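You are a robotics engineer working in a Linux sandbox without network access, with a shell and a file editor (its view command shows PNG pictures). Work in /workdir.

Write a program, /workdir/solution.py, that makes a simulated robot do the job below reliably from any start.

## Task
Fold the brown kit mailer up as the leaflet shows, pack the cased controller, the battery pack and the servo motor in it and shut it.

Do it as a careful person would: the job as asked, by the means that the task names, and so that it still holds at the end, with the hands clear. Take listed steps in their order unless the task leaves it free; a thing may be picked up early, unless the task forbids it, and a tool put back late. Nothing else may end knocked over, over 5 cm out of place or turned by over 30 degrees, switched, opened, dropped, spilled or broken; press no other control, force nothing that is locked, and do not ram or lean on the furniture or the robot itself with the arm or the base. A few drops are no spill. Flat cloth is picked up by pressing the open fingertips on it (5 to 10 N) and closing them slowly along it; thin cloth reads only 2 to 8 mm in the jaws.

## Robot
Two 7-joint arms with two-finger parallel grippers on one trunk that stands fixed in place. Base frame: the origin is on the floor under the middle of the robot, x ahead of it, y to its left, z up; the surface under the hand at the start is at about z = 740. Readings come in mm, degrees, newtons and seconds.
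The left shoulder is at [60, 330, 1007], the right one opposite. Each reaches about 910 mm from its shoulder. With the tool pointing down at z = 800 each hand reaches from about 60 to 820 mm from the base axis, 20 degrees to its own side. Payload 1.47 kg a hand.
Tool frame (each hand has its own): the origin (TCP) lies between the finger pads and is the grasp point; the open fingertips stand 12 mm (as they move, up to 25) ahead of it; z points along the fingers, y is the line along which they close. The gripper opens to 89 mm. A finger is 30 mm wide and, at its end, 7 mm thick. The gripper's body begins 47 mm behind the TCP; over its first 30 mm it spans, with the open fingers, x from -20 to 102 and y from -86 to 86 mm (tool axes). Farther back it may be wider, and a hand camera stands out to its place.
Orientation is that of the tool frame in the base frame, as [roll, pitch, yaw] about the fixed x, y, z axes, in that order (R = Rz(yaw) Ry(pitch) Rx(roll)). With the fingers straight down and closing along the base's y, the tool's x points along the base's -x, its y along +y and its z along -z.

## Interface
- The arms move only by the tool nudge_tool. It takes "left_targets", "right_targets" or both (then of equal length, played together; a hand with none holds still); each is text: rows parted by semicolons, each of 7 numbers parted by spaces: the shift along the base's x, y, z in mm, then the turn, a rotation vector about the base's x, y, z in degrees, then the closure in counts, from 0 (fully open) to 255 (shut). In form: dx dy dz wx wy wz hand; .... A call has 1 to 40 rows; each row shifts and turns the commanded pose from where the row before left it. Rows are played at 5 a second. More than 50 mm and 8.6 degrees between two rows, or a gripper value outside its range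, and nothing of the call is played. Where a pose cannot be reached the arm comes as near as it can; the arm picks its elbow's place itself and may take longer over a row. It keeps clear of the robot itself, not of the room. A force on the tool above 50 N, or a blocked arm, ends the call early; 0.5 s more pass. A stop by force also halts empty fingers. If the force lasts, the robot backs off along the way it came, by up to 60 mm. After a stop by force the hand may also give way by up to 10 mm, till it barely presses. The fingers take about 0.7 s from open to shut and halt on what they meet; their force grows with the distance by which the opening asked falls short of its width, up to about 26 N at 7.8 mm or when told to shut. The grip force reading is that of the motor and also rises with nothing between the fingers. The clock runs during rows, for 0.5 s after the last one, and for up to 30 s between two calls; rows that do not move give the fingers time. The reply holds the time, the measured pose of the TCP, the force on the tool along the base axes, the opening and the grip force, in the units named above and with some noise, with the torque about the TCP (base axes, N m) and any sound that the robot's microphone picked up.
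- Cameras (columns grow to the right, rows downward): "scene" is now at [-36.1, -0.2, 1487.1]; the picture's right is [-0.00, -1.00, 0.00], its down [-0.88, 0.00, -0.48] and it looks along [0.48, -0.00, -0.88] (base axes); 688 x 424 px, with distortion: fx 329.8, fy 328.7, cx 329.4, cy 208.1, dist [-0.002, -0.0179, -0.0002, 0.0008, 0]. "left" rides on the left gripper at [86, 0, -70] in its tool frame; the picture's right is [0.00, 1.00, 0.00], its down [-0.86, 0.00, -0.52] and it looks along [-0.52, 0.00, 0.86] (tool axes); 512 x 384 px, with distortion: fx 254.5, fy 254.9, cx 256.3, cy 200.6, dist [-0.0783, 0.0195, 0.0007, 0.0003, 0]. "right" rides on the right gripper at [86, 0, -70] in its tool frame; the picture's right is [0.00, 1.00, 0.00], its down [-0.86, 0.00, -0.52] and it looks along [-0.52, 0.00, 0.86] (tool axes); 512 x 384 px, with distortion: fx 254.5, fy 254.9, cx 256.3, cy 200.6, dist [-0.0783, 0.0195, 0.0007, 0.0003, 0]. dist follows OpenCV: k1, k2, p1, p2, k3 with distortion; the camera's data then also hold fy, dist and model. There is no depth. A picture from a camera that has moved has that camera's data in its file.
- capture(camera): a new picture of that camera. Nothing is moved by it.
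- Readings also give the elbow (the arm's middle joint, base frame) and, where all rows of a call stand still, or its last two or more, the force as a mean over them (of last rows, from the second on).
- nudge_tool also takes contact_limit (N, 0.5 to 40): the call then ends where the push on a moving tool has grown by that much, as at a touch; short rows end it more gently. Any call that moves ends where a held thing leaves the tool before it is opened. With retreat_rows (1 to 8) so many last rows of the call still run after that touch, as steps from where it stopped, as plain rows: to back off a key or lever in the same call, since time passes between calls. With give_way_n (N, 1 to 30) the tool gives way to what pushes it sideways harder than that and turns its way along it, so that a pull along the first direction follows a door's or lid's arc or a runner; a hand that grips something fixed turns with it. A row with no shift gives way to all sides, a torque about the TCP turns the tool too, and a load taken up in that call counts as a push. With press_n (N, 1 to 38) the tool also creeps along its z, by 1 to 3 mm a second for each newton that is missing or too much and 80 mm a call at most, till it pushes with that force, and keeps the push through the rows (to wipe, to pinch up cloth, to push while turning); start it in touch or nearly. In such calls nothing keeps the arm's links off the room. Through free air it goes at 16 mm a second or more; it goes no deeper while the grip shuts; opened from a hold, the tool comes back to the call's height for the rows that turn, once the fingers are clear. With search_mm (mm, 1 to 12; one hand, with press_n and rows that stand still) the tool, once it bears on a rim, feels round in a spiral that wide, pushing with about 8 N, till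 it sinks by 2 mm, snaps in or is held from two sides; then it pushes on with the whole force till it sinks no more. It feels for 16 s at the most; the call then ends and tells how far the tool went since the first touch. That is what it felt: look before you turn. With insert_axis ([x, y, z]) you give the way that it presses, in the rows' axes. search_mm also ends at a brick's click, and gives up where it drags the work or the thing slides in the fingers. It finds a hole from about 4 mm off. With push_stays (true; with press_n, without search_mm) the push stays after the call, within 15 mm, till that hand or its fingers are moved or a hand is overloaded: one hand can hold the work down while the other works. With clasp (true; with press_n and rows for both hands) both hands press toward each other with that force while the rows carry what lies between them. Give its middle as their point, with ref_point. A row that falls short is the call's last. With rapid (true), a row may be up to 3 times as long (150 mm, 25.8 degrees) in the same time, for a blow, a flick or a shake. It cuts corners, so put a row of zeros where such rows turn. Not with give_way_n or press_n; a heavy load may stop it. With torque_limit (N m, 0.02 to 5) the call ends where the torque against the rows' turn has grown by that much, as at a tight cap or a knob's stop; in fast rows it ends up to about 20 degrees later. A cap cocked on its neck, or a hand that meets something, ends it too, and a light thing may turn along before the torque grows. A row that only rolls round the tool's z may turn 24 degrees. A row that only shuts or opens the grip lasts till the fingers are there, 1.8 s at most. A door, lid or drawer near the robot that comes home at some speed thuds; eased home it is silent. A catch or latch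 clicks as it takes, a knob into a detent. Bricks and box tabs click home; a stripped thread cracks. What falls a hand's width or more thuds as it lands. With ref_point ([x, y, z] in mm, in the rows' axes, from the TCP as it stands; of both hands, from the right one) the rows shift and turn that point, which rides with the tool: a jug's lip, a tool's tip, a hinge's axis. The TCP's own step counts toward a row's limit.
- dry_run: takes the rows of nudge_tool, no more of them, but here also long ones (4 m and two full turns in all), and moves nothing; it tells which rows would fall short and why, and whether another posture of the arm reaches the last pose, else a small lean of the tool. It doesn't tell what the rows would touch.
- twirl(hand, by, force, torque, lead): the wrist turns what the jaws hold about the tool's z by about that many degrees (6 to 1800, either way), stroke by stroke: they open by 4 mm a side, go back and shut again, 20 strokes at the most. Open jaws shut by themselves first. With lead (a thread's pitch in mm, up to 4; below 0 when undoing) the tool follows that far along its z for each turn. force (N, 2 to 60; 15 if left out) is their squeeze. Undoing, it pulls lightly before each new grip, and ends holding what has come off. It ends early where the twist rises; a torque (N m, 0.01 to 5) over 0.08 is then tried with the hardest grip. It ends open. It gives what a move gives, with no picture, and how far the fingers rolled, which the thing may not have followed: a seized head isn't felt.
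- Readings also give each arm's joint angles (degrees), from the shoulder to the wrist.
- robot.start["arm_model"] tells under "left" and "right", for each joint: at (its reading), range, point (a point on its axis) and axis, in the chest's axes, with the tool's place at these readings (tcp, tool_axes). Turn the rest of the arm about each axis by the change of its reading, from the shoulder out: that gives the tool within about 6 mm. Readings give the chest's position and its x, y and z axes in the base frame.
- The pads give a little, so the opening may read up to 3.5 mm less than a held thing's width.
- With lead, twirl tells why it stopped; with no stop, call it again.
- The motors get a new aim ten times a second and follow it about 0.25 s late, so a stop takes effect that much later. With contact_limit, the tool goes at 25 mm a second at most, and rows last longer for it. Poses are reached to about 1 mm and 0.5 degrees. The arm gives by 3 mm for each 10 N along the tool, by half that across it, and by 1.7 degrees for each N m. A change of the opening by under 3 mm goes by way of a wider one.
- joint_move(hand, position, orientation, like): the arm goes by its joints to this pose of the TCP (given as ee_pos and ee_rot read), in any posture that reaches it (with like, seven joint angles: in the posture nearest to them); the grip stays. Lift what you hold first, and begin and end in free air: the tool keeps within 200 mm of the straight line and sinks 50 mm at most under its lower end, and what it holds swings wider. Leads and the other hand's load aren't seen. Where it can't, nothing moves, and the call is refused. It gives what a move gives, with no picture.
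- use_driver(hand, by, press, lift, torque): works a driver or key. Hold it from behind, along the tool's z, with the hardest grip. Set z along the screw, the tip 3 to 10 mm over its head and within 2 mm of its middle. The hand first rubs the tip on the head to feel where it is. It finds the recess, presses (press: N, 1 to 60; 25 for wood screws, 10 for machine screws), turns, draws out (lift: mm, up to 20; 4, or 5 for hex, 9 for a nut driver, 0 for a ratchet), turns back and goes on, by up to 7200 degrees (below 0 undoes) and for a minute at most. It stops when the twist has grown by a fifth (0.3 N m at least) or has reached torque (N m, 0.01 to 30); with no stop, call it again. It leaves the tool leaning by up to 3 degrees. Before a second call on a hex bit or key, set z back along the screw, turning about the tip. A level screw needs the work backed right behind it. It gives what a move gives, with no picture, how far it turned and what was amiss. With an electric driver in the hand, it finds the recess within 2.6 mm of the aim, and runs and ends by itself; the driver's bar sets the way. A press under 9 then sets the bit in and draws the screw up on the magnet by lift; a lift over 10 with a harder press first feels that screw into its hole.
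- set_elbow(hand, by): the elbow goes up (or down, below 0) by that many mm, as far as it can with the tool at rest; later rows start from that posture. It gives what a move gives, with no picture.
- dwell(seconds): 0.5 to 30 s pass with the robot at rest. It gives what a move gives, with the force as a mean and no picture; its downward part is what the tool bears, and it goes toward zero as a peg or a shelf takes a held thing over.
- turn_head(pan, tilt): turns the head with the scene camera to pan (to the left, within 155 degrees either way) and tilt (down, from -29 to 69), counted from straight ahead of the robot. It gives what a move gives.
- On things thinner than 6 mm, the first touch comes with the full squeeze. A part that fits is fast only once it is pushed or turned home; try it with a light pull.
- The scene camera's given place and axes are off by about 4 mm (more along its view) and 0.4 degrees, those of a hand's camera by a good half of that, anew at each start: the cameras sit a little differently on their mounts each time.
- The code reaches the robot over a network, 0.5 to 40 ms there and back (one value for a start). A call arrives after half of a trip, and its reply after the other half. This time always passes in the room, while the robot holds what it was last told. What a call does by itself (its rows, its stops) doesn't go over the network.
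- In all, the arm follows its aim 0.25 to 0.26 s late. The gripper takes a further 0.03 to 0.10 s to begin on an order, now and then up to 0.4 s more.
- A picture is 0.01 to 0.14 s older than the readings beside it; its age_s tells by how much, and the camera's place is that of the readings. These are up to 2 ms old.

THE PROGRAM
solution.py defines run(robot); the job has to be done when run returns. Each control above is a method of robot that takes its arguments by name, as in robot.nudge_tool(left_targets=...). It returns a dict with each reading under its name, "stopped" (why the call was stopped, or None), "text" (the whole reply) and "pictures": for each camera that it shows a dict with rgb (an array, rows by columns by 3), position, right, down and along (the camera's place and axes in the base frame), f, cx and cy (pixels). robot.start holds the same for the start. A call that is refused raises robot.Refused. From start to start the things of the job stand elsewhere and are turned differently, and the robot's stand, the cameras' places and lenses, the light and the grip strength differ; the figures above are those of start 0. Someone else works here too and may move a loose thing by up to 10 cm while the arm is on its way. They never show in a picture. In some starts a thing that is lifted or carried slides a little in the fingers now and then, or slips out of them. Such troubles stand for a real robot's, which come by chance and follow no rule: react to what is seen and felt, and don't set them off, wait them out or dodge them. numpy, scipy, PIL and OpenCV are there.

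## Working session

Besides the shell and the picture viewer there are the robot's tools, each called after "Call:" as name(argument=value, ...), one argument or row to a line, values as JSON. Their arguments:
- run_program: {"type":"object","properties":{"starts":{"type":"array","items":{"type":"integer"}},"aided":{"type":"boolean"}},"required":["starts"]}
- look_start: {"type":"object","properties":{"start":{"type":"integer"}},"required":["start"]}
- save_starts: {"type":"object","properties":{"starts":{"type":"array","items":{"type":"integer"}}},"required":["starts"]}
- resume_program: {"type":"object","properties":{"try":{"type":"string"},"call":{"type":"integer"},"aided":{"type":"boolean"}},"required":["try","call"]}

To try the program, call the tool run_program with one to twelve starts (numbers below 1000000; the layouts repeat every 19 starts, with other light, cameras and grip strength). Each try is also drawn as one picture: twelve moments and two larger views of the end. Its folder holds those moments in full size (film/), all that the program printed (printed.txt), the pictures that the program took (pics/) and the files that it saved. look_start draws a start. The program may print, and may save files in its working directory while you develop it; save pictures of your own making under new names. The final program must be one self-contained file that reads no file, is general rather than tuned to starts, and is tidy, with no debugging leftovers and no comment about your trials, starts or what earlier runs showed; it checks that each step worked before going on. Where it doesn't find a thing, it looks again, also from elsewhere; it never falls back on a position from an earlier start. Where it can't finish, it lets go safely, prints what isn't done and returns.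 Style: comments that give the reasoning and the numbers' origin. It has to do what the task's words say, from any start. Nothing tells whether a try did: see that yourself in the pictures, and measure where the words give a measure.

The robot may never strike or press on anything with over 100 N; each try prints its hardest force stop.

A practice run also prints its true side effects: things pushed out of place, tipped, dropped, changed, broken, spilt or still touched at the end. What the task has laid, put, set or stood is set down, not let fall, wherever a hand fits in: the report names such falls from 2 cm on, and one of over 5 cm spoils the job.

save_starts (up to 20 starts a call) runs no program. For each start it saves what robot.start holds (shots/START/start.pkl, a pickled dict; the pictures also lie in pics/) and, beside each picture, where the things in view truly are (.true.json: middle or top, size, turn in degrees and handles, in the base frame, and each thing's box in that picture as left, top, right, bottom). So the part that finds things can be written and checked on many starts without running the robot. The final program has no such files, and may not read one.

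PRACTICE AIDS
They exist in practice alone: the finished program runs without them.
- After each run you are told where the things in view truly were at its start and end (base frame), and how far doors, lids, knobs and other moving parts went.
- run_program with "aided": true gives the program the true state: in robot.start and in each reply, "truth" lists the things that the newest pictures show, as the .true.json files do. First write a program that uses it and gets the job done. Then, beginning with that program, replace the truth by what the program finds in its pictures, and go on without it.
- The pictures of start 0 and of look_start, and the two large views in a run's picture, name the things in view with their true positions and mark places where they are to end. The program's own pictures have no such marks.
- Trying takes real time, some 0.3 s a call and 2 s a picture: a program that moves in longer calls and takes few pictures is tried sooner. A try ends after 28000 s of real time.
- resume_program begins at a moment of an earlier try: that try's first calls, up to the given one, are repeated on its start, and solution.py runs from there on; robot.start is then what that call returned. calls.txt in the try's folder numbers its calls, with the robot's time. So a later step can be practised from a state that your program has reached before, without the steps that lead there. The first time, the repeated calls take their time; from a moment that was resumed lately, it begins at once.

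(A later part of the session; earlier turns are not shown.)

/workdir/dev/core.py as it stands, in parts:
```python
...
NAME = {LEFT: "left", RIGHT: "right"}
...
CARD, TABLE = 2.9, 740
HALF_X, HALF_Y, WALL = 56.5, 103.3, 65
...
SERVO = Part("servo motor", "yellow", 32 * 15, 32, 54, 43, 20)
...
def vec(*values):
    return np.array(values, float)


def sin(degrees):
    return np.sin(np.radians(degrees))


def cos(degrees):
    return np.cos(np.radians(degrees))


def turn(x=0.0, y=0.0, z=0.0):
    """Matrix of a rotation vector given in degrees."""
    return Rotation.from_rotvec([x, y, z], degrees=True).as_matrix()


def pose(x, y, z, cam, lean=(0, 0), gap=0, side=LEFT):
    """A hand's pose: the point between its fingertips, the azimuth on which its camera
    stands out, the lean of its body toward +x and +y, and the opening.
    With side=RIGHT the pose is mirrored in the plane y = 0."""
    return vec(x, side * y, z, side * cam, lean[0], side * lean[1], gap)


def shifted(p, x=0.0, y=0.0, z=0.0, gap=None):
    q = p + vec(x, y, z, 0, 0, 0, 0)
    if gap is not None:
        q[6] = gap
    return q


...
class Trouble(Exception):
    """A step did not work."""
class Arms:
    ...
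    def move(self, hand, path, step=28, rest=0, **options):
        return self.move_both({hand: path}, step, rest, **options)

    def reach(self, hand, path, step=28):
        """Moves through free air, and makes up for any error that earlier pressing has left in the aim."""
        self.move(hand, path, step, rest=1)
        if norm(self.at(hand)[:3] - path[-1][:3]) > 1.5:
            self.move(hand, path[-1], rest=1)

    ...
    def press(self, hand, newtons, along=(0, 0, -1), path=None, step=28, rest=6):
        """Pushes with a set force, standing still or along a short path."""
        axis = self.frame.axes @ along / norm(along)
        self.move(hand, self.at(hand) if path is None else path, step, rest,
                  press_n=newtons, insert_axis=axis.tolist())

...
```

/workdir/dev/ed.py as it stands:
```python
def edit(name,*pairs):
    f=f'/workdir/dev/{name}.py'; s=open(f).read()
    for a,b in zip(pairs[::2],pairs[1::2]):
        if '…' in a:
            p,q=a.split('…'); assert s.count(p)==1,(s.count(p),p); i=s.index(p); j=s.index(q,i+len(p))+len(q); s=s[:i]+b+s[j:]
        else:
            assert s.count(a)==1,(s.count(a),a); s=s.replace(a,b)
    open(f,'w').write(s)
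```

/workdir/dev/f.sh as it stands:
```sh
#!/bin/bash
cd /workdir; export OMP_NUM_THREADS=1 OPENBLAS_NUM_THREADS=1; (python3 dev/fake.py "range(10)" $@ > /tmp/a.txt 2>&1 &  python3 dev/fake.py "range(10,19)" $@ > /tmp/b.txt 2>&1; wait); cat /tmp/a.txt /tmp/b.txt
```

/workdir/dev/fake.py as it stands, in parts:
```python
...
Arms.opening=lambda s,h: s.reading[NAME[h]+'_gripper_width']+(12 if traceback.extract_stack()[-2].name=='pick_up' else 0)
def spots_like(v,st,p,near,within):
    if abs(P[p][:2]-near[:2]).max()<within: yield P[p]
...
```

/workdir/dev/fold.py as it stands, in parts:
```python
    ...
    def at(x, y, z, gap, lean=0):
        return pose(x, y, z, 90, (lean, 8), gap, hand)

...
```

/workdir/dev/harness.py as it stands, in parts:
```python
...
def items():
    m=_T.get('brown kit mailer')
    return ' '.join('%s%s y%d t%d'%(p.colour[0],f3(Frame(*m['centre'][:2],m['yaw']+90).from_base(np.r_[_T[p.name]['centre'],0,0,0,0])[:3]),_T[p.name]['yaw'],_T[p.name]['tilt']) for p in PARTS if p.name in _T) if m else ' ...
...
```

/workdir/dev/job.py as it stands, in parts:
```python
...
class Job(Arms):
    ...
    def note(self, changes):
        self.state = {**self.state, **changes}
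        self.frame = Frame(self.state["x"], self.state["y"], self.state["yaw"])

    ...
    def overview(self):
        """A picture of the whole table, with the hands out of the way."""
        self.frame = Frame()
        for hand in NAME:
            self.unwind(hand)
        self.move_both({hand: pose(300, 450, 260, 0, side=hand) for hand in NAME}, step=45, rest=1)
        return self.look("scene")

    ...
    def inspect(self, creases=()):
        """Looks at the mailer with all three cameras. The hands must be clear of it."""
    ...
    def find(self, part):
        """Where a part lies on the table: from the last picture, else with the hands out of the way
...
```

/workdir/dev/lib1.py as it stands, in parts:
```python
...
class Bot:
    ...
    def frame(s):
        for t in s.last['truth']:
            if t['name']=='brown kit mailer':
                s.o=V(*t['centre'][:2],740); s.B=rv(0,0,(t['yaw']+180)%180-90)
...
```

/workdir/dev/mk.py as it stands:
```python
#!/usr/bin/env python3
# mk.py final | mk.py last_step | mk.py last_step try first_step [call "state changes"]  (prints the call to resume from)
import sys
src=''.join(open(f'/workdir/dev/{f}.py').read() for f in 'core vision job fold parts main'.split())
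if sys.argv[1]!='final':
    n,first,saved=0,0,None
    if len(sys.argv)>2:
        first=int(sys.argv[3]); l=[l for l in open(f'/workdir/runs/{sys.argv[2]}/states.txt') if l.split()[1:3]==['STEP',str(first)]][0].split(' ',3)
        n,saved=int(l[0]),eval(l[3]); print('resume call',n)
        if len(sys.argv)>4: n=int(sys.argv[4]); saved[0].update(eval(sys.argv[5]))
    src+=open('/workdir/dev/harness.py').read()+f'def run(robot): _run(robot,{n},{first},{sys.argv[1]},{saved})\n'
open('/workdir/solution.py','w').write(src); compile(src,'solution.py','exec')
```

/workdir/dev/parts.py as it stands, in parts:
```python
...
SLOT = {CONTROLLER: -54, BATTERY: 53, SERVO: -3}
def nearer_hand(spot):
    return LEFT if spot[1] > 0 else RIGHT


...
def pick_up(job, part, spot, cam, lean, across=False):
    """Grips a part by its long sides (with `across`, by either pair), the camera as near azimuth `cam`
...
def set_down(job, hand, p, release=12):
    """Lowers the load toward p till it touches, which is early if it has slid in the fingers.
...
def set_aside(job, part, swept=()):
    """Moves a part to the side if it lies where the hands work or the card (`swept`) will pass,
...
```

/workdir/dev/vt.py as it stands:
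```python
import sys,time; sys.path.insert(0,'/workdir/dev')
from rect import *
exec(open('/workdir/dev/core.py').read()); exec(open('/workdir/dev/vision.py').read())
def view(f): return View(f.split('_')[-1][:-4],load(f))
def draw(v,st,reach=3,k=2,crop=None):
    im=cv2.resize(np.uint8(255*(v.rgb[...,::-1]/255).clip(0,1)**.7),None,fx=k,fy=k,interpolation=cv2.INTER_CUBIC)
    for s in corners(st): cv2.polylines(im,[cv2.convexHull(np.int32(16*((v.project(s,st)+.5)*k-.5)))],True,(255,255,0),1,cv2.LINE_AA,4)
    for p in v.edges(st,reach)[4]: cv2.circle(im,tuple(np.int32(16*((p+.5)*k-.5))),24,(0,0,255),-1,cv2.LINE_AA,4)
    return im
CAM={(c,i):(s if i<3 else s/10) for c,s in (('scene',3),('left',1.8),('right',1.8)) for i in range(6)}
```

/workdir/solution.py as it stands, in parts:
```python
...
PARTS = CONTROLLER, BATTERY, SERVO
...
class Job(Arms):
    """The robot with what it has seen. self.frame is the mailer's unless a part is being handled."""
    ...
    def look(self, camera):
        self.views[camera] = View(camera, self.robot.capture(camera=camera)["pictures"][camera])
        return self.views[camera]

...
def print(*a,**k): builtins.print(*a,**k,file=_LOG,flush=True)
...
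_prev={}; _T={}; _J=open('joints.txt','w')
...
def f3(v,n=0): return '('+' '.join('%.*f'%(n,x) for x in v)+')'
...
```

```bash
cd /workdir/dev; cp parts.py parts_v1.py; python3 - <<'E'
from ed import edit
edit('parts',
'''def in_mailer(job, part):…raise Trouble(f"the {part.name} is not in the mailer")
''',
'''def drag(job, hand, top, to):
    """Slides a part that lies too near a wall to be gripped, by pressing the shut fingertips on its `top`."""
    up = 90 * vec(0, sin(top[5]), cos(top[5]))
    job.reach(hand, [pose(-20, 240, 150, hand * top[3], side=hand), shifted(top, *up, ), shifted(top, *up / 3)])
    job.press(hand, 4, -up, rest=20)
    job.press(hand, 4, path=shifted(job.at(hand), *(to - top[:2])), step=3, rest=2)
    job.move(hand, [shifted(job.at(hand), *up), pose(-20, 240, 150, hand * top[3], side=hand)])
    job.inspect()


def carry_in(job, part):
    spot = job.find(part)
    hand, (x, y) = nearer_hand(spot), job.from_mailer(spot)
    if abs(y) < 240:
        job.note({})
        drag(job, hand, pose(x, abs(y), part.height, 90, (0, 12), 0, hand), vec(x, hand * 270))
    # In the mailer the camera points to the robot and the hand leans 10 degrees that way, clear of the
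    # lid. Beside a wall it also leans inward, since its knuckles are wider than the fingers.
    grip = pick_up(job, part, set_aside(job, part), -45 * hand, 10)
    job.move(hand, shifted(grip, z=28), step=14, carrying=True)
    job.note({})
    lean = 0 if part is SERVO else -16 * np.sign(SLOT[part])
    down = pose(-6, hand * SLOT[part], CARD + grip[2] + part.width / 2 * abs(sin(lean)), -180,
                (-10, hand * lean), grip[6], hand)
    up = vec(0, sin(lean), cos(lean))
    # It is carried low, and turned where the camera swings clear of the wing.
    turning = [pose(-20, 280, grip[2] + 28, cam, (10 * cos(cam), 10 * sin(cam)), grip[6], hand)
               for cam in np.linspace(hand * job.at(hand)[3], -160, 6)]
    job.move(hand, turning + [pose(-20, 190, 105, -170, (-10, 0), grip[6], hand), shifted(down, *(85 * up)),
                              shifted(down, *(25 * up))], rest=1, carrying=True)
    set_down(job, hand, shifted(down, *(-2 * up)), 6 if lean else 3.5)
    job.move(hand, shifted(job.at(hand), *(90 * up)), step=12)
    job.move(hand, pose(-30, 250, 130, -160, side=hand))
    job.inspect()


def place_in_mailer(job, part):
    """Where the last inspection shows a part between the walls, or None. Each hand's camera sees the far side."""
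    for hand, name in NAME.items():
        for spot in job.spots(job.views[name], part, (job.state["x"], job.state["y"]), 150):
            x, y = job.from_mailer(spot)
            if abs(x) < HALF_X and -HALF_Y < hand * y < 20:
                return vec(x, y)
    return None


def pack(job, part):
    """Puts a part in its slot. One that has slipped out of the fingers into the mailer is slid there."""
    if place_in_mailer(job, part) is None:
        carry_in(job, part)
    slot = vec(0, SLOT[part])
    for allowed in (12, 16, 30):
        place = place_in_mailer(job, part)
        if place is None:
            break
        if norm(place - slot) < allowed:
            return
        drag(job, nearer_hand(place), pose(*place, CARD + part.height, 180, (-10, -np.clip(place[1] / 3, -16, 16))), slot)
    raise Trouble(f"the {part.name} is not in its place in the mailer")
''')
edit('job',
'''    def spots(self, view''',
'''    def from_mailer(self, spot):
        """X and Y of a spot in the mailer's frame."""
        return (spot[:2] - vec(self.state["x"], self.state["y"])) @ turn(z=self.state["yaw"])[:2, :2]

    def spots(self, view''')
E
cat pk.py kin.py; grep -h ITEMS ../runs/058_*/log.txt | cut -c1-120 | head -60
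```

```text
exec(open('/workdir/dev/vt.py').read())
import json,glob,re
def ld(f):
    p=json.load(open(f+'.json')); p['rgb']=cv2.imread(f+'.png')[...,::-1]; return View(p['camera'],p)
import numpy as np,pickle
from scipy.spatial.transform import Rotation as Rot
np.set_printoptions(precision=1,suppress=True,linewidth=200)
M=pickle.load(open('/workdir/shots/1/start.pkl','rb'))['arm_model']
CH=np.array([0,0,1007.])
def fk(h,q):
    m=M[h]; R=np.eye(3); t=np.zeros(3); P=[];A=[]
    for i in range(7):
        p=np.array(m['point'][i]); a=np.array(m['axis'][i]); P.append(R@p+t+CH); A.append(R@a)
        r=Rot.from_rotvec(a*np.radians(q[i]-m['at'][i])).as_matrix()
        t=t+R@(p-r@p); R=R@r
    return R@m['tcp']+t+CH, R@np.array(m['tool_axes']).T, np.array(P), np.array(A)
def ik(h,q,p,R,j3=None,n=60):
    q=np.array(q,float); rg=np.array(M[h]['range'])
    for _ in range(n):
        t,r,P,A=fk(h,q)
        e=np.r_[(p-t)/300,Rot.from_matrix(R@r.T).as_rotvec()]
        J=np.r_[np.cross(A,t-P).T/300,A.T]
        if j3 is not None: J=np.r_[J,[[0,0,1,0,0,0,0]]]; e=np.r_[e,np.radians(j3-q[2])]
        if np.abs(e).max()<1e-4: break
        d=J.T@np.linalg.solve(J@J.T+1e-4*np.eye(len(e)),e); d*=min(1,.3/np.abs(d).max())
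        q=q+np.degrees(d); q[:6]=np.clip(q[:6],rg[:6,0],rg[:6,1])
    return q,np.abs(e).max()

def tip_ahead(g): return np.sqrt(55.0**2-(g/2-9.0)**2)-29.9
def spheres(h,q,gap):
    """rough sphere model: centre, radius, part"""
    t,R,P,A=fk(h,q); o=[]
    def seg(a,b,r,n,name):
        for u in np.linspace(0,1,n): o.append((a+(b-a)*u,r,name))
    f=A[4]*np.sign(A[4]@(P[4]-P[3]))
    seg(P[0]-[0,0,267],P[0],70,4,'base'); seg(P[1],P[2],65,5,'upper'); seg(P[3],P[4]-f*190,58,5,'elbow')
    seg(P[4]-f*190,P[4],45,8,'fore'); seg(P[4]-A[5]*25,P[4]+A[5]*25,45,3,'wr5')
    z=R[:,2]; seg(P[6]-z*115,P[6],43,6,'wr6'); seg(P[6],t-z*100,42,3,'body')
    for y in(-25,0,25): o.append((t+R@[0,y,-68],24,'palm'))
    for s in(-1,1):
        ta=tip_ahead(gap); o.append((t+R@[0,s*(gap/2+21),ta-61],15,'knuckle')); o.append((t+R@[0,s*(gap/2+8),ta-42],12,'finger')); o.append((t+R@[0,s*(gap/2+2),ta-12],12,'finger'))
    o.append((t+R@[-52,0,-100],23,'plug')); o.append((t+R@[-52,0,-125],23,'plug'))
    o.append((t+R@[84,0,-72],28,'cam')); o.append((t+R@[50,0,-90],15,'cam'))
    return np.array([x[0] for x in o]),np.array([x[1] for x in o],float),[x[2] for x in o]
def clearance(ql,qr,gl,gr):
    a,ra,na=spheres('left',ql,gl); b,rb,nb=spheres('right',qr,gr)
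    D=np.linalg.norm(a[:,None]-b[None],axis=2)-ra[:,None]-rb[None]
    i,j=np.unravel_index(D.argmin(),D.shape); return D[i,j],na[i],nb[j]
class Fake:
    Refused=Exception
    def __init__(s,n):
        st=pickle.load(open(f'/workdir/shots/{n}/start.pkl','rb'))
        s.q={h:np.array(st[h+'_joint angles'],float) for h in M}; s.g={h:89 for h in M}
        s.T={h:fk(h,s.q[h])[:2] for h in M}; s.start=s.read(); s.log=[]; s.tag=''
    def read(s):
        r=dict(t=0,stopped=None,text='click')
        for h in M: r.update({h+'_ee_pos':s.T[h][0],h+'_ee_rot':Rot.from_matrix(s.T[h][1]).as_euler('xyz',degrees=True),h+'_ft_force':[0,0,0],h+'_gripper_width':s.g[h],h+'_joint angles':s.q[h],h+'_finger_force':0})
        return r
    def joint_move(s,hand,position,orientation,like):
        s.T[hand]=(np.array(position,float),Rot.from_euler('xyz',orientation,degrees=True).as_matrix()); s.q[hand]=ik(hand,like,*s.T[hand])[0]; return s.read()
    def dwell(s,seconds): return s.read()
    def nudge_tool(s,**k):
        rows={h:np.array([r.split() for r in k[h+'_targets'].split(';')],float) for h in M if h+'_targets' in k}
        n=len(next(iter(rows.values()))); acc=0
        for i in range(n):
            for h,r in rows.items():
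                assert np.linalg.norm(r[i,:3])<=50 and (np.linalg.norm(r[i,3:6])<=8.6 or abs(r[i,3:6]@s.T[h][1][:,2])>.999*np.linalg.norm(r[i,3:6])),r[i]
                s.T[h]=(s.T[h][0]+r[i,:3],Rot.from_rotvec(r[i,3:6],degrees=True).as_matrix()@s.T[h][1]); s.g[h]=89*(1-r[i,6]/255)
                acc+=np.linalg.norm(r[i,:3])+2*np.linalg.norm(r[i,3:6])
            if acc<35 and (i<n-1 or acc==0): continue
            acc=0; e=0
            for h in rows:
                s.q[h],e1=ik(h,s.q[h],*s.T[h],n=12); e=max(e,e1)
            s.log.append((s.tag,e,*clearance(s.q['left'],s.q['right'],s.g['left'],s.g['right']),s.q['left'].copy(),s.q['right'].copy()))
        return s.read()
import json,glob
def truth(n):
    T={}
    for f in glob.glob(f'/workdir/shots/{n}/pics/*.true.json'):
        d=json.load(open(f)); d=d if isinstance(d,list) else d.get('things',d)
        for t in d: T[t['name']]=t
    return T
ITEMS b(-136 -378 9) y-52 t0 g(206 239 8) y-71 t0 y(169 344 10) y53 t0
ITEMS b(-0 -53 12) y177 t0 g(-22 345 8) y-71 t0 y(-106 417 10) y53 t0
ITEMS b(-0 -53 12) y177 t0 g(-2 54 11) y0 t0 y(-106 417 10) y53 t0
ITEMS b(-0 -55 12) y179 t0 g(-2 55 11) y-1 t0 y(1 -2 13) y178 t0
ITEMS b(2 -56 12) y179 t0 g(-0 58 11) y-2 t0 y(3 -2 13) y178 t0
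ITEMS b(235 -253 9) y-114 t0 g(-153 368 8) y48 t0 y(-329 203 10) y-122 t0
ITEMS b(-3 -54 12) y179 t0 g(174 362 8) y48 t0 y(-67 358 10) y-122 t0
ITEMS b(-3 -53 12) y179 t0 g(-3 55 11) y-179 t0 y(-67 358 10) y-122 t0
ITEMS b(-3 -61 12) y-180 t0 g(-2 59 11) y179 t0 y(1 -2 13) y-1 t0
ITEMS b(-2 -63 12) y180 t0 g(-2 59 11) y178 t0 y(2 -3 13) y-2 t0
ITEMS b(-110 -259 9) y35 t0 g(133 460 8) y-54 t0 y(251 436 10) y158 t0
ITEMS b(143 -493 9) y-44 t0 g(12 308 8) y-60 t0 y(-123 215 10) y119 t0
ITEMS b(-3 -54 12) y177 t0 g(128 425 8) y-60 t0 y(-33 395 10) y119 t0
ITEMS b(-3 -54 12) y177 t0 g(-2 54 11) y-180 t0 y(-33 395 10) y119 t0
ITEMS b(-2 -57 12) y179 t0 g(-2 54 11) y-180 t0 y(-2 -3 13) y0 t0
ITEMS b(-2 -59 12) y178 t0 g(0 55 11) y179 t0 y(0 -3 13) y-1 t0
ITEMS b(-192 -269 9) y-106 t0 g(444 276 8) y120 t0 y(338 367 10) y-37 t0
ITEMS b(-2 -54 12) y177 t0 g(96 358 8) y120 t0 y(-43 359 10) y-37 t0
ITEMS b(-2 -54 12) y177 t0 g(-1 53 11) y0 t0 y(-43 359 10) y-37 t0
ITEMS b(-1 -58 12) y-180 t0 g(-1 53 11) y0 t0 y(-2 -4 13) y179 t0
ITEMS b(0 -59 12) y-177 t0 g(-3 54 11) y1 t0 y(-2 -4 13) y-179 t0
ITEMS b(154 -274 9) y172 t0 g(-189 369 8) y64 t0 y(-289 299 10) y50 t0
ITEMS b(194 -364 9) y-52 t0 g(109 352 8) y158 t0 y(-39 313 10) y-162 t0
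ITEMS b(-2 -56 12) y177 t0 g(96 363 8) y158 t0 y(-57 347 10) y-162 t0
ITEMS b(-2 -56 12) y177 t0 g(-1 55 11) y0 t0 y(-57 347 10) y-162 t0
ITEMS b(-2 -57 12) y177 t0 g(-1 55 11) y0 t0 y(-3 -3 13) y-2 t0
ITEMS b(-1 -57 12) y179 t0 g(0 56 11) y0 t0 y(-1 -2 13) y-1 t0
ITEMS b(-45 -355 9) y-87 t0 g(144 371 8) y174 t0 y(253 327 10) y-174 t0
ITEMS b(-7 -53 12) y178 t0 g(-82 359 8) y174 t0 y(35 363 10) y-174 t0
ITEMS b(-7 -53 12) y178 t0 g(-2 54 11) y0 t0 y(35 363 10) y-174 t0
ITEMS b(-7 -58 12) y178 t0 g(-2 57 11) y-2 t0 y(-1 -3 13) y-3 t0
ITEMS b(-5 -60 12) y180 t0 g(-3 58 11) y-1 t0 y(-1 -4 13) y-1 t0
ITEMS b(-27 -469 9) y126 t0 g(61 328 8) y-169 t0 y(169 276 10) y-96 t0
ITEMS b(-1 -55 12) y-1 t0 g(-45 399 8) y-169 t0 y(63 345 10) y-96 t0
ITEMS b(-1 -55 12) y-1 t0 g(0 55 11) y0 t0 y(63 345 10) y-96 t0
ITEMS b(-1 -61 12) y-1 t0 g(-0 58 11) y-1 t0 y(-2 -3 13) y-2 t0
ITEMS b(-1 -63 12) y0 t0 g(1 58 11) y-1 t0 y(-1 -3 13) y-2 t0
ITEMS b(-245 -323 9) y21 t0 g(354 244 8) y2 t0 y(257 315 10) y-47 t0
ITEMS b(-2 -56 12) y179 t0 g(135 359 8) y2 t0 y(15 357 10) y-47 t0
ITEMS b(-2 -56 12) y179 t0 g(-1 54 11) y-180 t0 y(15 357 10) y-47 t0
ITEMS b(-3 -64 12) y179 t0 g(0 57 11) y179 t0 y(0 -5 13) y179 t0
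ITEMS b(-2 -65 12) y180 t0 g(2 58 11) y179 t0 y(2 -5 13) y179 t0
ITEMS b(96 -293 9) y-111 t0 g(-4 415 8) y-112 t0 y(106 410 10) y135 t0
ITEMS b(1 -57 12) y178 t0 g(-67 357 8) y-112 t0 y(41 339 10) y135 t0
ITEMS b(1 -57 12) y178 t0 g(-3 54 11) y1 t0 y(41 339 10) y135 t0
ITEMS b(1 -63 12) y179 t0 g(-3 58 11) y-1 t0 y(-3 -4 13) y-1 t0
ITEMS b(1 -63 12) y-180 t0 g(-2 59 11) y0 t0 y(-2 -4 13) y0 t0
```

```bash
cd /workdir; grep TRIAL runs/060_start15/log.txt | cut -c1-170; grep -h "STEP" runs/058_start15/states.txt | cut -c1-14; sed -n '/^== 8/,/^== 9/p' runs/058_start15/log.txt | cut -c1-170
```

```text
TRIAL green 4 [ 1. 20.  0.] 0
TRIAL yellow 4 [ 0. 19.  0.] 0
TRIAL blue 4 [  1. -19.   0.] 0
TRIAL blue 8 [  1. -19.   0.] 0
TRIAL green 8 [ 1. 20.  0.] 0
TRIAL box 4 12.0 [ 1. 10.  0.] b(-38 -507 9) y-106 t0 g(-1 64 11) y1 t0 y(-44 378 10) y-37 t0
TRIAL box 8 -12.0 [  1. -11.   0.] b(-38 -507 9) y-106 t0 g(0 53 11) y1 t0 y(-44 378 10) y-37 t0
TRIAL box 8 24.0 [ 2. 16.  0.] b(-39 -509 9) y-106 t0 g(1 67 11) y1 t0 y(-45 376 10) y-37 t0
TRIAL box 8 -15.0 [  1. -14.   0.] b(-39 -509 9) y-106 t0 g(2 53 11) y1 t0 y(-45 376 10) y-37 t0
10 STEP 1 ({'x
57 STEP 2 ({'x
87 STEP 3 ({'x
118 STEP 4 ({'
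134 STEP 5 ({'
150 STEP 6 ({'
180 STEP 7 ({'
210 STEP 8 ({'
230 STEP 9 ({'
249 STEP 10 ({
268 STEP 11 ({
282 STEP 12 ({
296 STEP 13 ({
310 STEP 14 ({
== 8 pack the cased controller call 210
211 t491 pick_up r(3 1 78) F 
213 t492 pick_up r(4 -2 33) F 
214 t494 pick_up r(5 1 10) F 
216 t495 pick_up r(5 -0 11) F w46.0 
217 t496 pack r(6 1 40) F w46.0 
219 t510 pack r(-4 -48 45) F w46.0 
220 t512 set_down r(-7 -52 24) F w46.0  row 13 (right hand): the force on the tool changed by as much as
221 t514 set_down r(-7 -52 24) F 
222 t516 pack r(-7 -27 109) F 
223 t518 pack r(-30 -250 129) F(-0.9 -0.9 0.3) 
230 SEEN F=90 B=88 lfe=83 rfe=82 lbe=82 rbe=78 box(437.9 0.7 y-1.4 t-0) mis0.000 | TRUE F=90 B=88 lid=1 tk=1 lfe=90 rfe=90 lbe=90 rbe=90 lo=90 lt=84 li=95 ro=90 rt=83 ri=
ITEMS b(-2 -54 12) y177 t0 g(96 358 8) y120 t0 y(-43 359 10) y-37 t0
== 9 pack the battery pack call 230
```

```bash
cd /workdir/dev; python3 - <<'E'
from ed import edit
edit('parts',
'SERVO: -3}','SERVO: -2}',
'shifted(top, *up, )','shifted(top, *up)',
'''    if abs(y) < 240:
        job.note({})
''','''    if abs(y) < HALF_Y:
        raise Trouble(f"the {part.name} lies where no hand gets at it")
    if abs(y) < 240:
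''',
'''    up = 90 * vec(0, sin(top[5]), cos(top[5]))…job.inspect()
''','''    up, beside = 90 * vec(0, sin(top[5]), cos(top[5])), pose(-20, hand * 240, 150, top[3])
    job.note({})
    job.reach(hand, [beside, shifted(top, *up), shifted(top, *up / 3)])
    job.press(hand, 4, -up, rest=20)
    job.press(hand, 4, path=shifted(job.at(hand), *way), step=3, rest=2)
    job.move(hand, [shifted(job.at(hand), *up), beside])
    job.inspect()
''',
'def drag(job, hand, top, to):','def drag(job, hand, top, way):',
'vec(x, hand * 270))','(0, hand * 270 - y))',
'''def place_in_mailer(job, part):…is not in its place in the mailer")
''','''def place_in_mailer(job, part):
    """Where the last inspection shows a part between the walls, or None. Of the hands' cameras,
    the one on the far side has the freer view."""
    finds = [(side, *job.from_mailer(spot)) for side, camera in {**NAME, 0: "scene"}.items()
             for spot in job.spots(job.views[camera], part, (job.state["x"], job.state["y"]), 150)]
    finds = [(not side, side * y, x, y) for side, x, y in finds if abs(x) < HALF_X and abs(y) < HALF_Y]
    return vec(*min(finds)[2:]) if finds else None


def pack(job, part):
    """Puts a part in its slot. One that has slipped from the fingers or been pushed aside is slid there."""
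    if place_in_mailer(job, part) is None:
        carry_in(job, part)
    for packed in 2 * PARTS[:PARTS.index(part) + 1]:
        place = place_in_mailer(job, packed)
        if place is None:
            raise Trouble(f"the {packed.name} is not in the mailer")
        (x, y), way = place, (0, SLOT[packed]) - place
        if abs(way).max() > 11:
            top = pose(np.clip(x, -20, 0), y, CARD + packed.height, 180, (-10, np.clip(-y / 3, -16, 16)))
            drag(job, nearer_hand(place), top, way)
''')
edit('harness',
"Trouble.__init__=","""_pim=place_in_mailer
def place_in_mailer(job,part):
    p=_pim(job,part); s=None if p is None else f3(p)
    if s!=_prev.get(part): print('PLACE',part.colour,s)
    _prev[part]=s; return p
Trouble.__init__=""")
E
cat > e10.py <<'E'

DROPS=DROPLIST
_mv=Job.move
def _move(s,hand,path,step=28,rest=0,**k):
    if k.get('carrying') and np.ndim(path)==2 and len(path)>6 and DROPS:
        Y=DROPS.pop(0)
        if Y is not None:
            path=np.array(path); i=next(i for i in range(6,len(path)) if hand*path[i,1]<=Y)
            w=(Y-hand*path[i-1,1])/(hand*(path[i,1]-path[i-1,1])); q=path[i-1]+w*(path[i]-path[i-1])
            _mv(s,hand,list(path[:i])+[q]); _mv(s,hand,shifted(q,gap=q[6]+22),rest=2); _mv(s,hand,q,rest=2); s.look('scene')
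            print('!! DROPPED at',Y,items()); raise Trouble('forced')
    return _mv(s,hand,path,step,rest,**k)
Job.move=_move
E
cd ..; dev/f.sh 8 11 | cut -c1-100 | head -4; dev/mk.py 99 058_start15 8; sed 's/DROPLIST/[140,40,165,68,45]/' dev/e10.py >> solution.py
```

```text
0 clear 58 wr6-plug carry_in:130 | J7 151 inspect:84 | J6 18 carry_in:127  g[404 343]>[399 400]
1 clear 58 wr6-plug carry_in:130 | J7 155 inspect:84 | J6 20 carry_in:127  g[544 235]>[539 360] y[40
2 clear 58 wr6-plug carry_in:130 | J7 157 inspect:84 | J6 18 carry_in:127  b[ 663 -156]>[ 619 -359]
3 clear 58 wr6-plug carry_in:130 | J7 150 inspect:84 | J6 19 carry_in:127  g[405 164]>[400 360] y[30
resume call 210
```

Call:
resume_program(
  try="058_start15",
  call=210,
  aided=true,
)

```text
start 15: the program ran to its end; ended at 1064 s after 288 calls; force stops 0; side effects: kit board was dropped, not set down; kit battery was dropped, not set down; cased controller was let fall 9 cm into its place; battery pack was let fall 8 cm into its place; picture: runs/061_start15/film.png
truly, at the start (base frame, mm): brown kit mailer middle [368.0, -137.0, 741.0], turned -51.0 degrees; cased controller middle [388.0, -467.0, 749.0], turned -106.0 degrees; brown kit mailer inside top [371.0, -134.0, 743.0], turned -51.0 degrees; battery pack middle [537.0, 191.0, 748.0], turned 120.0 degrees; servo motor middle [393.0, 175.0, 750.0], turned -39.0 degrees; brown kit mailer left back ear middle [357.0, 15.0, 741.0], turned to 0.0 degrees (shut 90.0, open 0.0); brown kit mailer left lid wing middle [431.0, 64.0, 741.0], turned to 0.0 degrees (shut 90.0, open 0.0); brown kit mailer right outer wall middle [454.0, -242.0, 741.0], turned to -0.0 degrees (shut 90.0, open 0.0); brown kit mailer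 right front ear middle [379.0, -289.0, 741.0], turned to -0.0 degrees (shut 90.0, open 0.0); brown kit mailer right wall top middle [476.0, -270.0, 741.0], turned to 0.0 degrees (shut 90.0, open 0.0); brown kit mailer front wall middle [299.0, -193.0, 741.0], turned to 0.0 degrees (shut 90.0, open 0.0); brown kit mailer right inner wall middle [498.0, -298.0, 741.0], turned to 0.0 degrees (shut 90.0, open 0.0); brown kit mailer right back ear middle [515.0, -179.0, 741.0], turned to 0.0 degrees (shut 90.0, open 0.0); brown kit mailer back wall middle [437.0, -81.0, 741.0], turned to -0.0 degrees (shut 90.0, open 0.0); brown kit mailer left outer wall middle [282.0, -32.0, 741.0], turned to -0.0 degrees (shut 90.0, open 0.0); brown kit mailer lid middle [504.0, -26.0, 741.0], turned to -0.0 degrees (shut 90.0, open 0.0)
truly, at the end (base frame, mm): brown kit mailer right wall top middle [420.0, -102.0, 807.0], turned to 83.3 degrees (shut 90.0, open 0.0); brown kit mailer left wall top middle [424.0, 98.0, 807.0], turned to 84.1 degrees (shut 90.0, open 0.0); brown kit mailer right lid wing middle [421.0, -94.0, 780.0], turned to 89.1 degrees (shut 90.0, open 0.0); brown kit mailer right outer wall middle [420.0, -105.0, 774.0], turned to 89.6 degrees (shut 90.0, open 0.0); brown kit mailer left outer wall middle [424.0, 102.0, 774.0], turned to 89.6 degrees (shut 90.0, open 0.0); brown kit mailer left lid wing middle [425.0, 90.0, 780.0], turned to 89.1 degrees (shut 90.0, open 0.0); brown kit mailer right inner wall middle [420.0, -98.0, 775.0], turned to 96.0 degrees (shut 90.0, open 0.0); brown kit mailer left inner wall middle [424.0, 94.0, 775.0], turned to 95.3 degrees (shut 90.0, open 0.0); brown kit mailer lid middle [422.0, -2.0, 804.0], turned to 91.2 degrees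 (shut 90.0, open 0.0); brown kit mailer back wall middle [478.0, -3.0, 774.0], turned to 91.2 degrees (shut 90.0, open 0.0); brown kit mailer front wall middle [365.0, -1.0, 774.0], turned to 89.2 degrees (shut 90.0, open 0.0); leaflet middle [772.0, -202.0, 873.0], turned -91.0 degrees
truly, parts that move: brown kit mailer left back ear turns from 90 (shut) to 0 (open) degrees: 0 at the start, 0 to 89.5 on the way, 89.5 at the end; brown kit mailer left lid wing turns from 90 (shut) to 0 (open) degrees: 0 at the start, -1 to 158.3 on the way, 89.1 at the end; brown kit mailer right outer wall turns from 90 (shut) to 0 (open) degrees: -0 at the start, -0 to 89.6 on the way, 89.6 at the end; brown kit mailer right front ear turns from 90 (shut) to 0 (open) degrees: -0 at the start, -0 to 89.5 on the way, 89.5 at the end; brown kit mailer right wall top turns from 90 (shut) to 0 (open) degrees: 0 at the start, 0 to 83.3 on the way, 83.3 at the end; brown kit mailer front wall turns from 90 (shut) to 0 (open) degrees: 0 at the start, 0 to 90.3 on the way, 89.2 at the end; brown kit mailer right inner wall turns from 90 (shut) to 0 (open) degrees: 0 at the start, 0 to 96.1 on the way, 96 at the end; brown kit mailer right back ear turns from 90 (shut) to 0 (open) degrees: 0 at the start, 0 to 89.5 on the way, 89.5 at the end
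```

```bash
cd /workdir; sed -n '/^== 8/,/^== 11/p' runs/061_start15/log.txt | grep -E "^!!|^==|PLACE|ITEMS|drag" | cut -c1-150
```

```text
== 8 pack the cased controller call 213
!! DROPPED at 140 b(-20 -281 9) y-91 t0 g(96 358 8) y120 t0 y(-43 359 10) y-37 t0
!! TROUBLE forced
!! TROUBLE stopped in row 2 (right hand): the held thing left the tool; the commanded pose is now the measured one
!! DROPPED at 40 b(-4 -41 12) y-7 t0 g(96 358 8) y120 t0 y(-43 359 10) y-37 t0
!! TROUBLE forced
PLACE blue (-4 -43)
PLACE blue (-0 -52)
ITEMS b(-0 -50 12) y-5 t0 g(96 358 8) y120 t0 y(-43 359 10) y-37 t0
== 9 pack the battery pack call 294
!! DROPPED at 165 b(-0 -50 12) y-5 t0 g(-10 157 8) y15 t0 y(-43 359 10) y-37 t0
!! TROUBLE forced
!! TROUBLE stopped in row 2 (left hand): the held thing left the tool; the commanded pose is now the measured one
!! DROPPED at 68 b(-0 -50 12) y-4 t0 g(-1 64 11) y174 t0 y(-43 359 10) y-37 t0
!! TROUBLE forced
PLACE green (-2 68)
PLACE blue (-1 -52)
PLACE blue (-0 -53)
PLACE green (0 55)
ITEMS b(-1 -50 12) y-4 t0 g(-1 50 11) y175 t0 y(-44 359 10) y-37 t0
== 10 pack the servo motor call 387
!! DROPPED at 45 b(-1 -50 12) y-4 t0 g(-1 50 11) y175 t0 y(-21 295 10) y-36 t0
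!! TROUBLE forced
PLACE blue (0 -54)
PLACE green (0 54)
PLACE yellow (-3 -3)
ITEMS b(-0 -52 12) y-4 t0 g(-1 50 11) y175 t0 y(-4 -3 13) y180 t0
== 11 fold the lid's left wing call 440
```

```bash
cd /workdir; sed -n '/^== 8/,/^== 11/p' runs/061_start15/log.txt | grep -vE "SEEN|PLACE|ITEMS|DROPPED" | cut -c1-130 | awk 'NR<=22'; echo ...;  sed -n '/^== 9/,/^== 10/p' runs/061_start15/log.txt | grep -vE "SEEN|PLACE|ITEMS|DROPPED" | cut -c1-130 | sed -n '5,24p'; echo ...; sed -n '/^== 10/,/^== 11/p' runs/061_start15/log.txt | grep -vE "SEEN|PLACE|ITEMS|DROPPED" | cut -c1-130 | head -10
```

```text
== 8 pack the cased controller call 213
214 t493 _move r(4 1 78) F F=90 B=88 lid=1 tk=1 lfe=90 lbe=90 rbe=90 lo=90 lt=84 li=95 ro=90 rt=83 ri=96 box(437 1 741 y-1 t0) 
216 t494 _move r(5 -0 33) F  
217 t496 _move r(3 1 7) F  
219 t498 _move r(3 -0 7) F w45.9  
220 t499 _move r(3 -0 35) F w45.9  HELD(-2 0 -3) t0
222 t506 _move r(-16 -140 102) F rfe=90 HELD(4 -134 104) t0 row 16 (right hand): the held thing left the tool; the commanded
223 t508 _move r(-16 -140 102) F  HELD(4 -134 103) t0
224 t509 _move r(-15 -140 103) F  HELD(5 -135 104) t0
!! TROUBLE forced
226 t511 _move l(17 196 286) F  HELD(5 -134 104) t0
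227 t513 _move r(-16 -133 195) F  HELD(-12 -131 199) t0
235 t532 _move r(-1 -0 73) F  
237 t533 _move r(-1 -0 28) F  
238 t535 _move r(0 0 6) F  
240 t537 _move r(-0 1 6) F w46.0  
241 t538 _move r(-0 1 35) F w46.0  HELD(0 0 -4) t0
242 t540 _move r(-0 1 18) F w46.0  HELD(0 -0 -4) t0
243 t542 _move r(-0 1 5) F w46.0  HELD(1 0 -4) t0 row 8 (right hand): the force on the tool changed by as much as 
244 t544 _move r(-0 1 5) F w46.0  HELD(0 0 -4) t0
245 t545 _move r(-0 0 3) F  HELD(0 -1 -6) t0
246 t546 _move r(-0 2 102) F  
...
300 t655 _move l(4 0 7) F w52.0  
301 t656 _move l(4 1 36) F(-0.4 -0.5 -2.1) w52.0  HELD(-5 -0 -2) t0
302 t661 _move l(-19 164 107) F w52.0  HELD(-5 0 -2) t1
303 t662 _move l(-19 164 104) F  HELD(11 -10 96) t0 heard: thud
304 t664 _move l(-17 164 104) F  HELD(12 -10 96) t0
!! TROUBLE forced
306 t666 _move l(-16 160 195) F  HELD(-3 -12 187) t0
307 t668 _move r(23 -196 286) F  HELD(-3 -12 187) t0
315 t683 _move l(-12 161 47) F  
316 t684 _move l(-10 162 47) F  
317 t688 _move l(-10 156 20) F  
319 t698 _move l(-11 271 20) F(-1.2 -0.7 0.8)  
320 t700 _move l(-20 239 150) F  
328 t713 _move l(1 -2 75) F  
330 t715 _move l(-0 1 29) F  
331 t716 _move l(-0 0 5) F  
333 t719 _move l(0 -0 6) F w52.1  
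334 t720 _move l(0 2 33) F w52.1  HELD(-2 0 -5) t0
335 t722 _move l(2 -0 18) F w52.1  HELD(-1 0 -5) t0
336 t724 _move l(-0 1 4) F(0.1 -0.7 1.8) w52.1  HELD(-2 0 -4) t0
...
== 10 pack the servo motor call 387
388 t827 _move l(4 0 82) F  
390 t829 _move l(4 2 38) F  
391 t830 _move l(3 -1 11) F  
393 t833 _move l(4 -2 13) F w43.1  
394 t834 _move l(3 -2 41) F(0.0 -1.4 -0.4) w43.1  HELD(-5 1 2) t0
396 t842 _move l(-9 45 102) F  HELD(7 5 91) t0 row 8 (left hand): the held thing left the tool; the commanded p
397 t843 _move l(-9 46 103) F  HELD(7 4 92) t0
398 t844 _move l(-10 45 100) F  HELD(6 5 90) t0
!! TROUBLE forced
```

```bash
cd /workdir; grep -B5 -A4 "TROUBLE stopped in row 2" runs/061_start15/log.txt | cut -c1-150; sed -n '250,256p' runs/061_start15/calls.txt | cut -c1-260
```

```text
246 t546 _move r(-0 2 102) F  
247 t548 _move r(5 2 77) F  
249 t549 _move r(4 -0 32) F  
250 t551 _move r(5 -1 8) F  
252 t553 _move r(5 -1 9) F w46.0  
!! TROUBLE stopped in row 2 (right hand): the held thing left the tool; the commanded pose is now the measured one
253 t555 _move r(5 -1 37) F  HELD(9 1 27) t0 row 2 (right hand): the held thing left the tool; the commanded 
254 t557 _move l(18 197 287) F  HELD(9 1 27) t0
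255 t559 _move r(-9 -342 128) F  HELD(10 1 119) t0
262 SEEN F=90 B=88 lfe=83 rfe=83 lbe=83 rbe=82 box(437.6 0.9 y-1.4 t0) mis0.000 | TRUE F=90 B=88 lid=1 tk=1 lfe=90 rfe=90 lbe=90 rbe=90 lo=90 lt=84 li
--
339 t728 _move l(-1 1 101) F  
340 t730 _move l(6 -1 76) F  
342 t731 _move l(3 0 34) F  
343 t733 _move l(4 0 7) F  
345 t736 _move l(4 -1 7) F w51.9  
!! TROUBLE stopped in row 2 (left hand): the held thing left the tool; the commanded pose is now the measured one
346 t737 _move l(4 0 34) F  HELD(0 1 26) t0 row 2 (left hand): the held thing left the tool; the commanded p
347 t740 _move l(77 366 126) F  HELD(-4 -1 118) t0
348 t742 _move r(21 -195 288) F(0.3 1.5 -0.4)  HELD(-4 -1 119) t0
355 SEEN F=91 B=87 lid=3 lfe=83 rfe=83 lbe=82 rbe=83 box(437.1 0.5 y-1.3 t0) mis0.000 | TRUE F=90 B=88 lid=1 tk=1 lfe=90 rfe=90 lbe=90 rbe=90 lo=90 lt
250 550.7 s nudge_tool
251 550.7 s capture
252 553.3 s nudge_tool
253 555.1 s nudge_tool
254 557.2 s nudge_tool
255 559.3 s nudge_tool
256 560.2 s nudge_tool
```

```bash
cd /workdir/dev; python3 - <<'E'
from ed import edit
edit('parts',
'''    height = 70
''','''    height, clear = 70, 4.5 + 15 * abs(sin(lean)) + 5 * (part is SERVO)
''',
'4.5 + 15 * abs(sin(lean)) + 5 * (part is SERVO), 0, (lean','clear, 0, (lean',
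'''            job.move(hand, shifted(job.at(hand), z=70))
''','''            job.move(hand, shifted(job.at(hand), z=70))
            clear += 1.5 * same  # it may lie on card
''',
'''    job.move(hand, shifted(job.at(hand), z=100))
    return vec(*place, spot[2])
''','''    job.move(hand, shifted(job.at(hand), z=100))
    job.overview()
    return job.find(part)
''',
'''    for part in PARTS:
        set_aside(job, part, swept)
        job.overview()
''','''    job.overview()
    for part in 2 * PARTS:
        set_aside(job, part, swept)
''',
'''    job.move(hand, turning + [pose(-20, 190, 105…rest=1, carrying=True)
''','''    over = [pose(-20, y, z, -175, (-10, 0), grip[6], hand) for y, z in ((190, grip[2] + 28), (140, 100))]
    job.move(hand, turning + over + [shifted(down, *(85 * up)), shifted(down, *(22 * up))], step=34, rest=1, carrying=True)
''',
'''    finds = [(side, *job.from_mailer(spot))…150)]
''','''    raised, middle = part._replace(height=CARD + part.height), (job.state["x"], job.state["y"])
    finds = [(side, *job.from_mailer(spot)) for side, camera in {**NAME, 0: "scene"}.items()
             for spot in job.spots(job.views[camera], raised, middle, 150)]
''')
edit('main','up to five times','up to eight times','range(5)','range(8)')
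E
cd ..; dev/f.sh 1 11 | cut -c1-100 | head -19; dev/mk.py 99
```

```text
Traceback (most recent call last):
  File "/workdir/dev/fake.py", line 30, in <module>
    step(job,*args)
    ~~~~^^^^^^^^^^^
  File "parts", line 149, in pack
  File "parts", line 142, in place_in_mailer
  File "job", line 111, in spots
  File "job", line 111, in <genexpr>
  File "/workdir/dev/fake.py", line 16, in spots_like
    if abs(P[p][:2]-near[:2]).max()<within: yield P[p]
           ~^^^
KeyError: Part(name='cased controller', colour='blue', coloured_area=3312, label=53, length=72, widt
Traceback (most recent call last):
  File "/workdir/dev/fake.py", line 30, in <module>
    step(job,*args)
    ~~~~^^^^^^^^^^^
  File "parts", line 149, in pack
  File "parts", line 142, in place_in_mailer
  File "job", line 111, in spots
```

```bash
cd /workdir; sed -i 's/^def spots_like(v,st,p,near,within):/&\n    p=[q for q in PARTS if q.name==p.name][0]/' dev/fake.py; dev/f.sh 1 11 | cut -c1-100 | head -19; dev/mk.py 99
```

```text
0 clear 30 wr6-plug raise_lid:135 | J7 158 bring:32 | J6 16 fold_front_wall:105  g[404 343]>[399 400
1 clear 30 plug-wr6 raise_lid:135 | J7 156 fold_back_wall:158 | J6 17 fold_front_wall:105  g[544 235
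2 clear 30 plug-wr6 raise_lid:135 | J7 156 inspect:84 | J6 18 carry_in:130  b[ 663 -156]>[ 619 -359]
3 clear 30 plug-wr6 raise_lid:135 | J7 162 fold_back_wall:158 | J6 11 fold_front_wall:105  g[405 164
4 clear 30 plug-wr6 raise_lid:135 | J7 157 fold_back_wall:158 | J6 13 fold_front_wall:105  b[ 609 -2
5 clear 30 wr6-plug raise_lid:135 | J7 155 inspect:84 | J6 13 fold_front_wall:105  b[ 507 -214]>[ 49
6 clear 30 plug-wr6 raise_lid:135 | J7 157 fold_back_wall:158 | J6 15 fold_front_wall:105  g[462 192
7 clear 30 wr6-plug raise_lid:135 | J7 155 fold_back_wall:158 | J6 13 fold_front_wall:105  b[ 336 -2
8 clear 30 plug-wr6 raise_lid:135 | J7 160 fold_back_wall:158 | J6 11 fold_front_wall:105  g[569 313
9 clear 30 wr6-plug raise_lid:135 | J7 160 bring:29 | J6 18 carry_in:130  g[459 218]>[379 360]
10 clear 30 plug-wr6 raise_lid:135 | J7 163 fold_back_wall:158 | J6 13 fold_front_wall:105  b[ 415 -
11 clear 30 wr6-plug raise_lid:135 | J7 157 fold_back_wall:158 | J6 16 fold_front_wall:105  b[ 489 -
12 clear 30 plug-wr6 raise_lid:135 | J7 156 fold_back_wall:158 | J6 11 fold_front_wall:105  g[457 27
13 clear 30 wr6-plug raise_lid:135 | J7 157 fold_back_wall:158 | J6 10 fold_front_wall:105  b[ 354 -
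14 clear 30 wr6-plug raise_lid:135 | J7 156 inspect:84 | J6 18 carry_in:130  g[684 242]>[619 360] y[
15 clear 30 plug-wr6 raise_lid:135 | J7 164 fold_back_wall:158 | J6 13 fold_front_wall:105 | IK 0.04
16 clear 30 wr6-plug raise_lid:135 | J7 153 inspect:84 | J6 16 set_down:58  b[ 474 -307]>[ 479 -360]
17 clear 30 wr6-plug raise_lid:135 | J7 158 fold_back_wall:158 | J6 14 fold_front_wall:105  b[ 495 -
18 clear 30 plug-wr6 raise_lid:135 | J7 161 fold_back_wall:158 | J6 11 fold_front_wall:105  g[417 22
```

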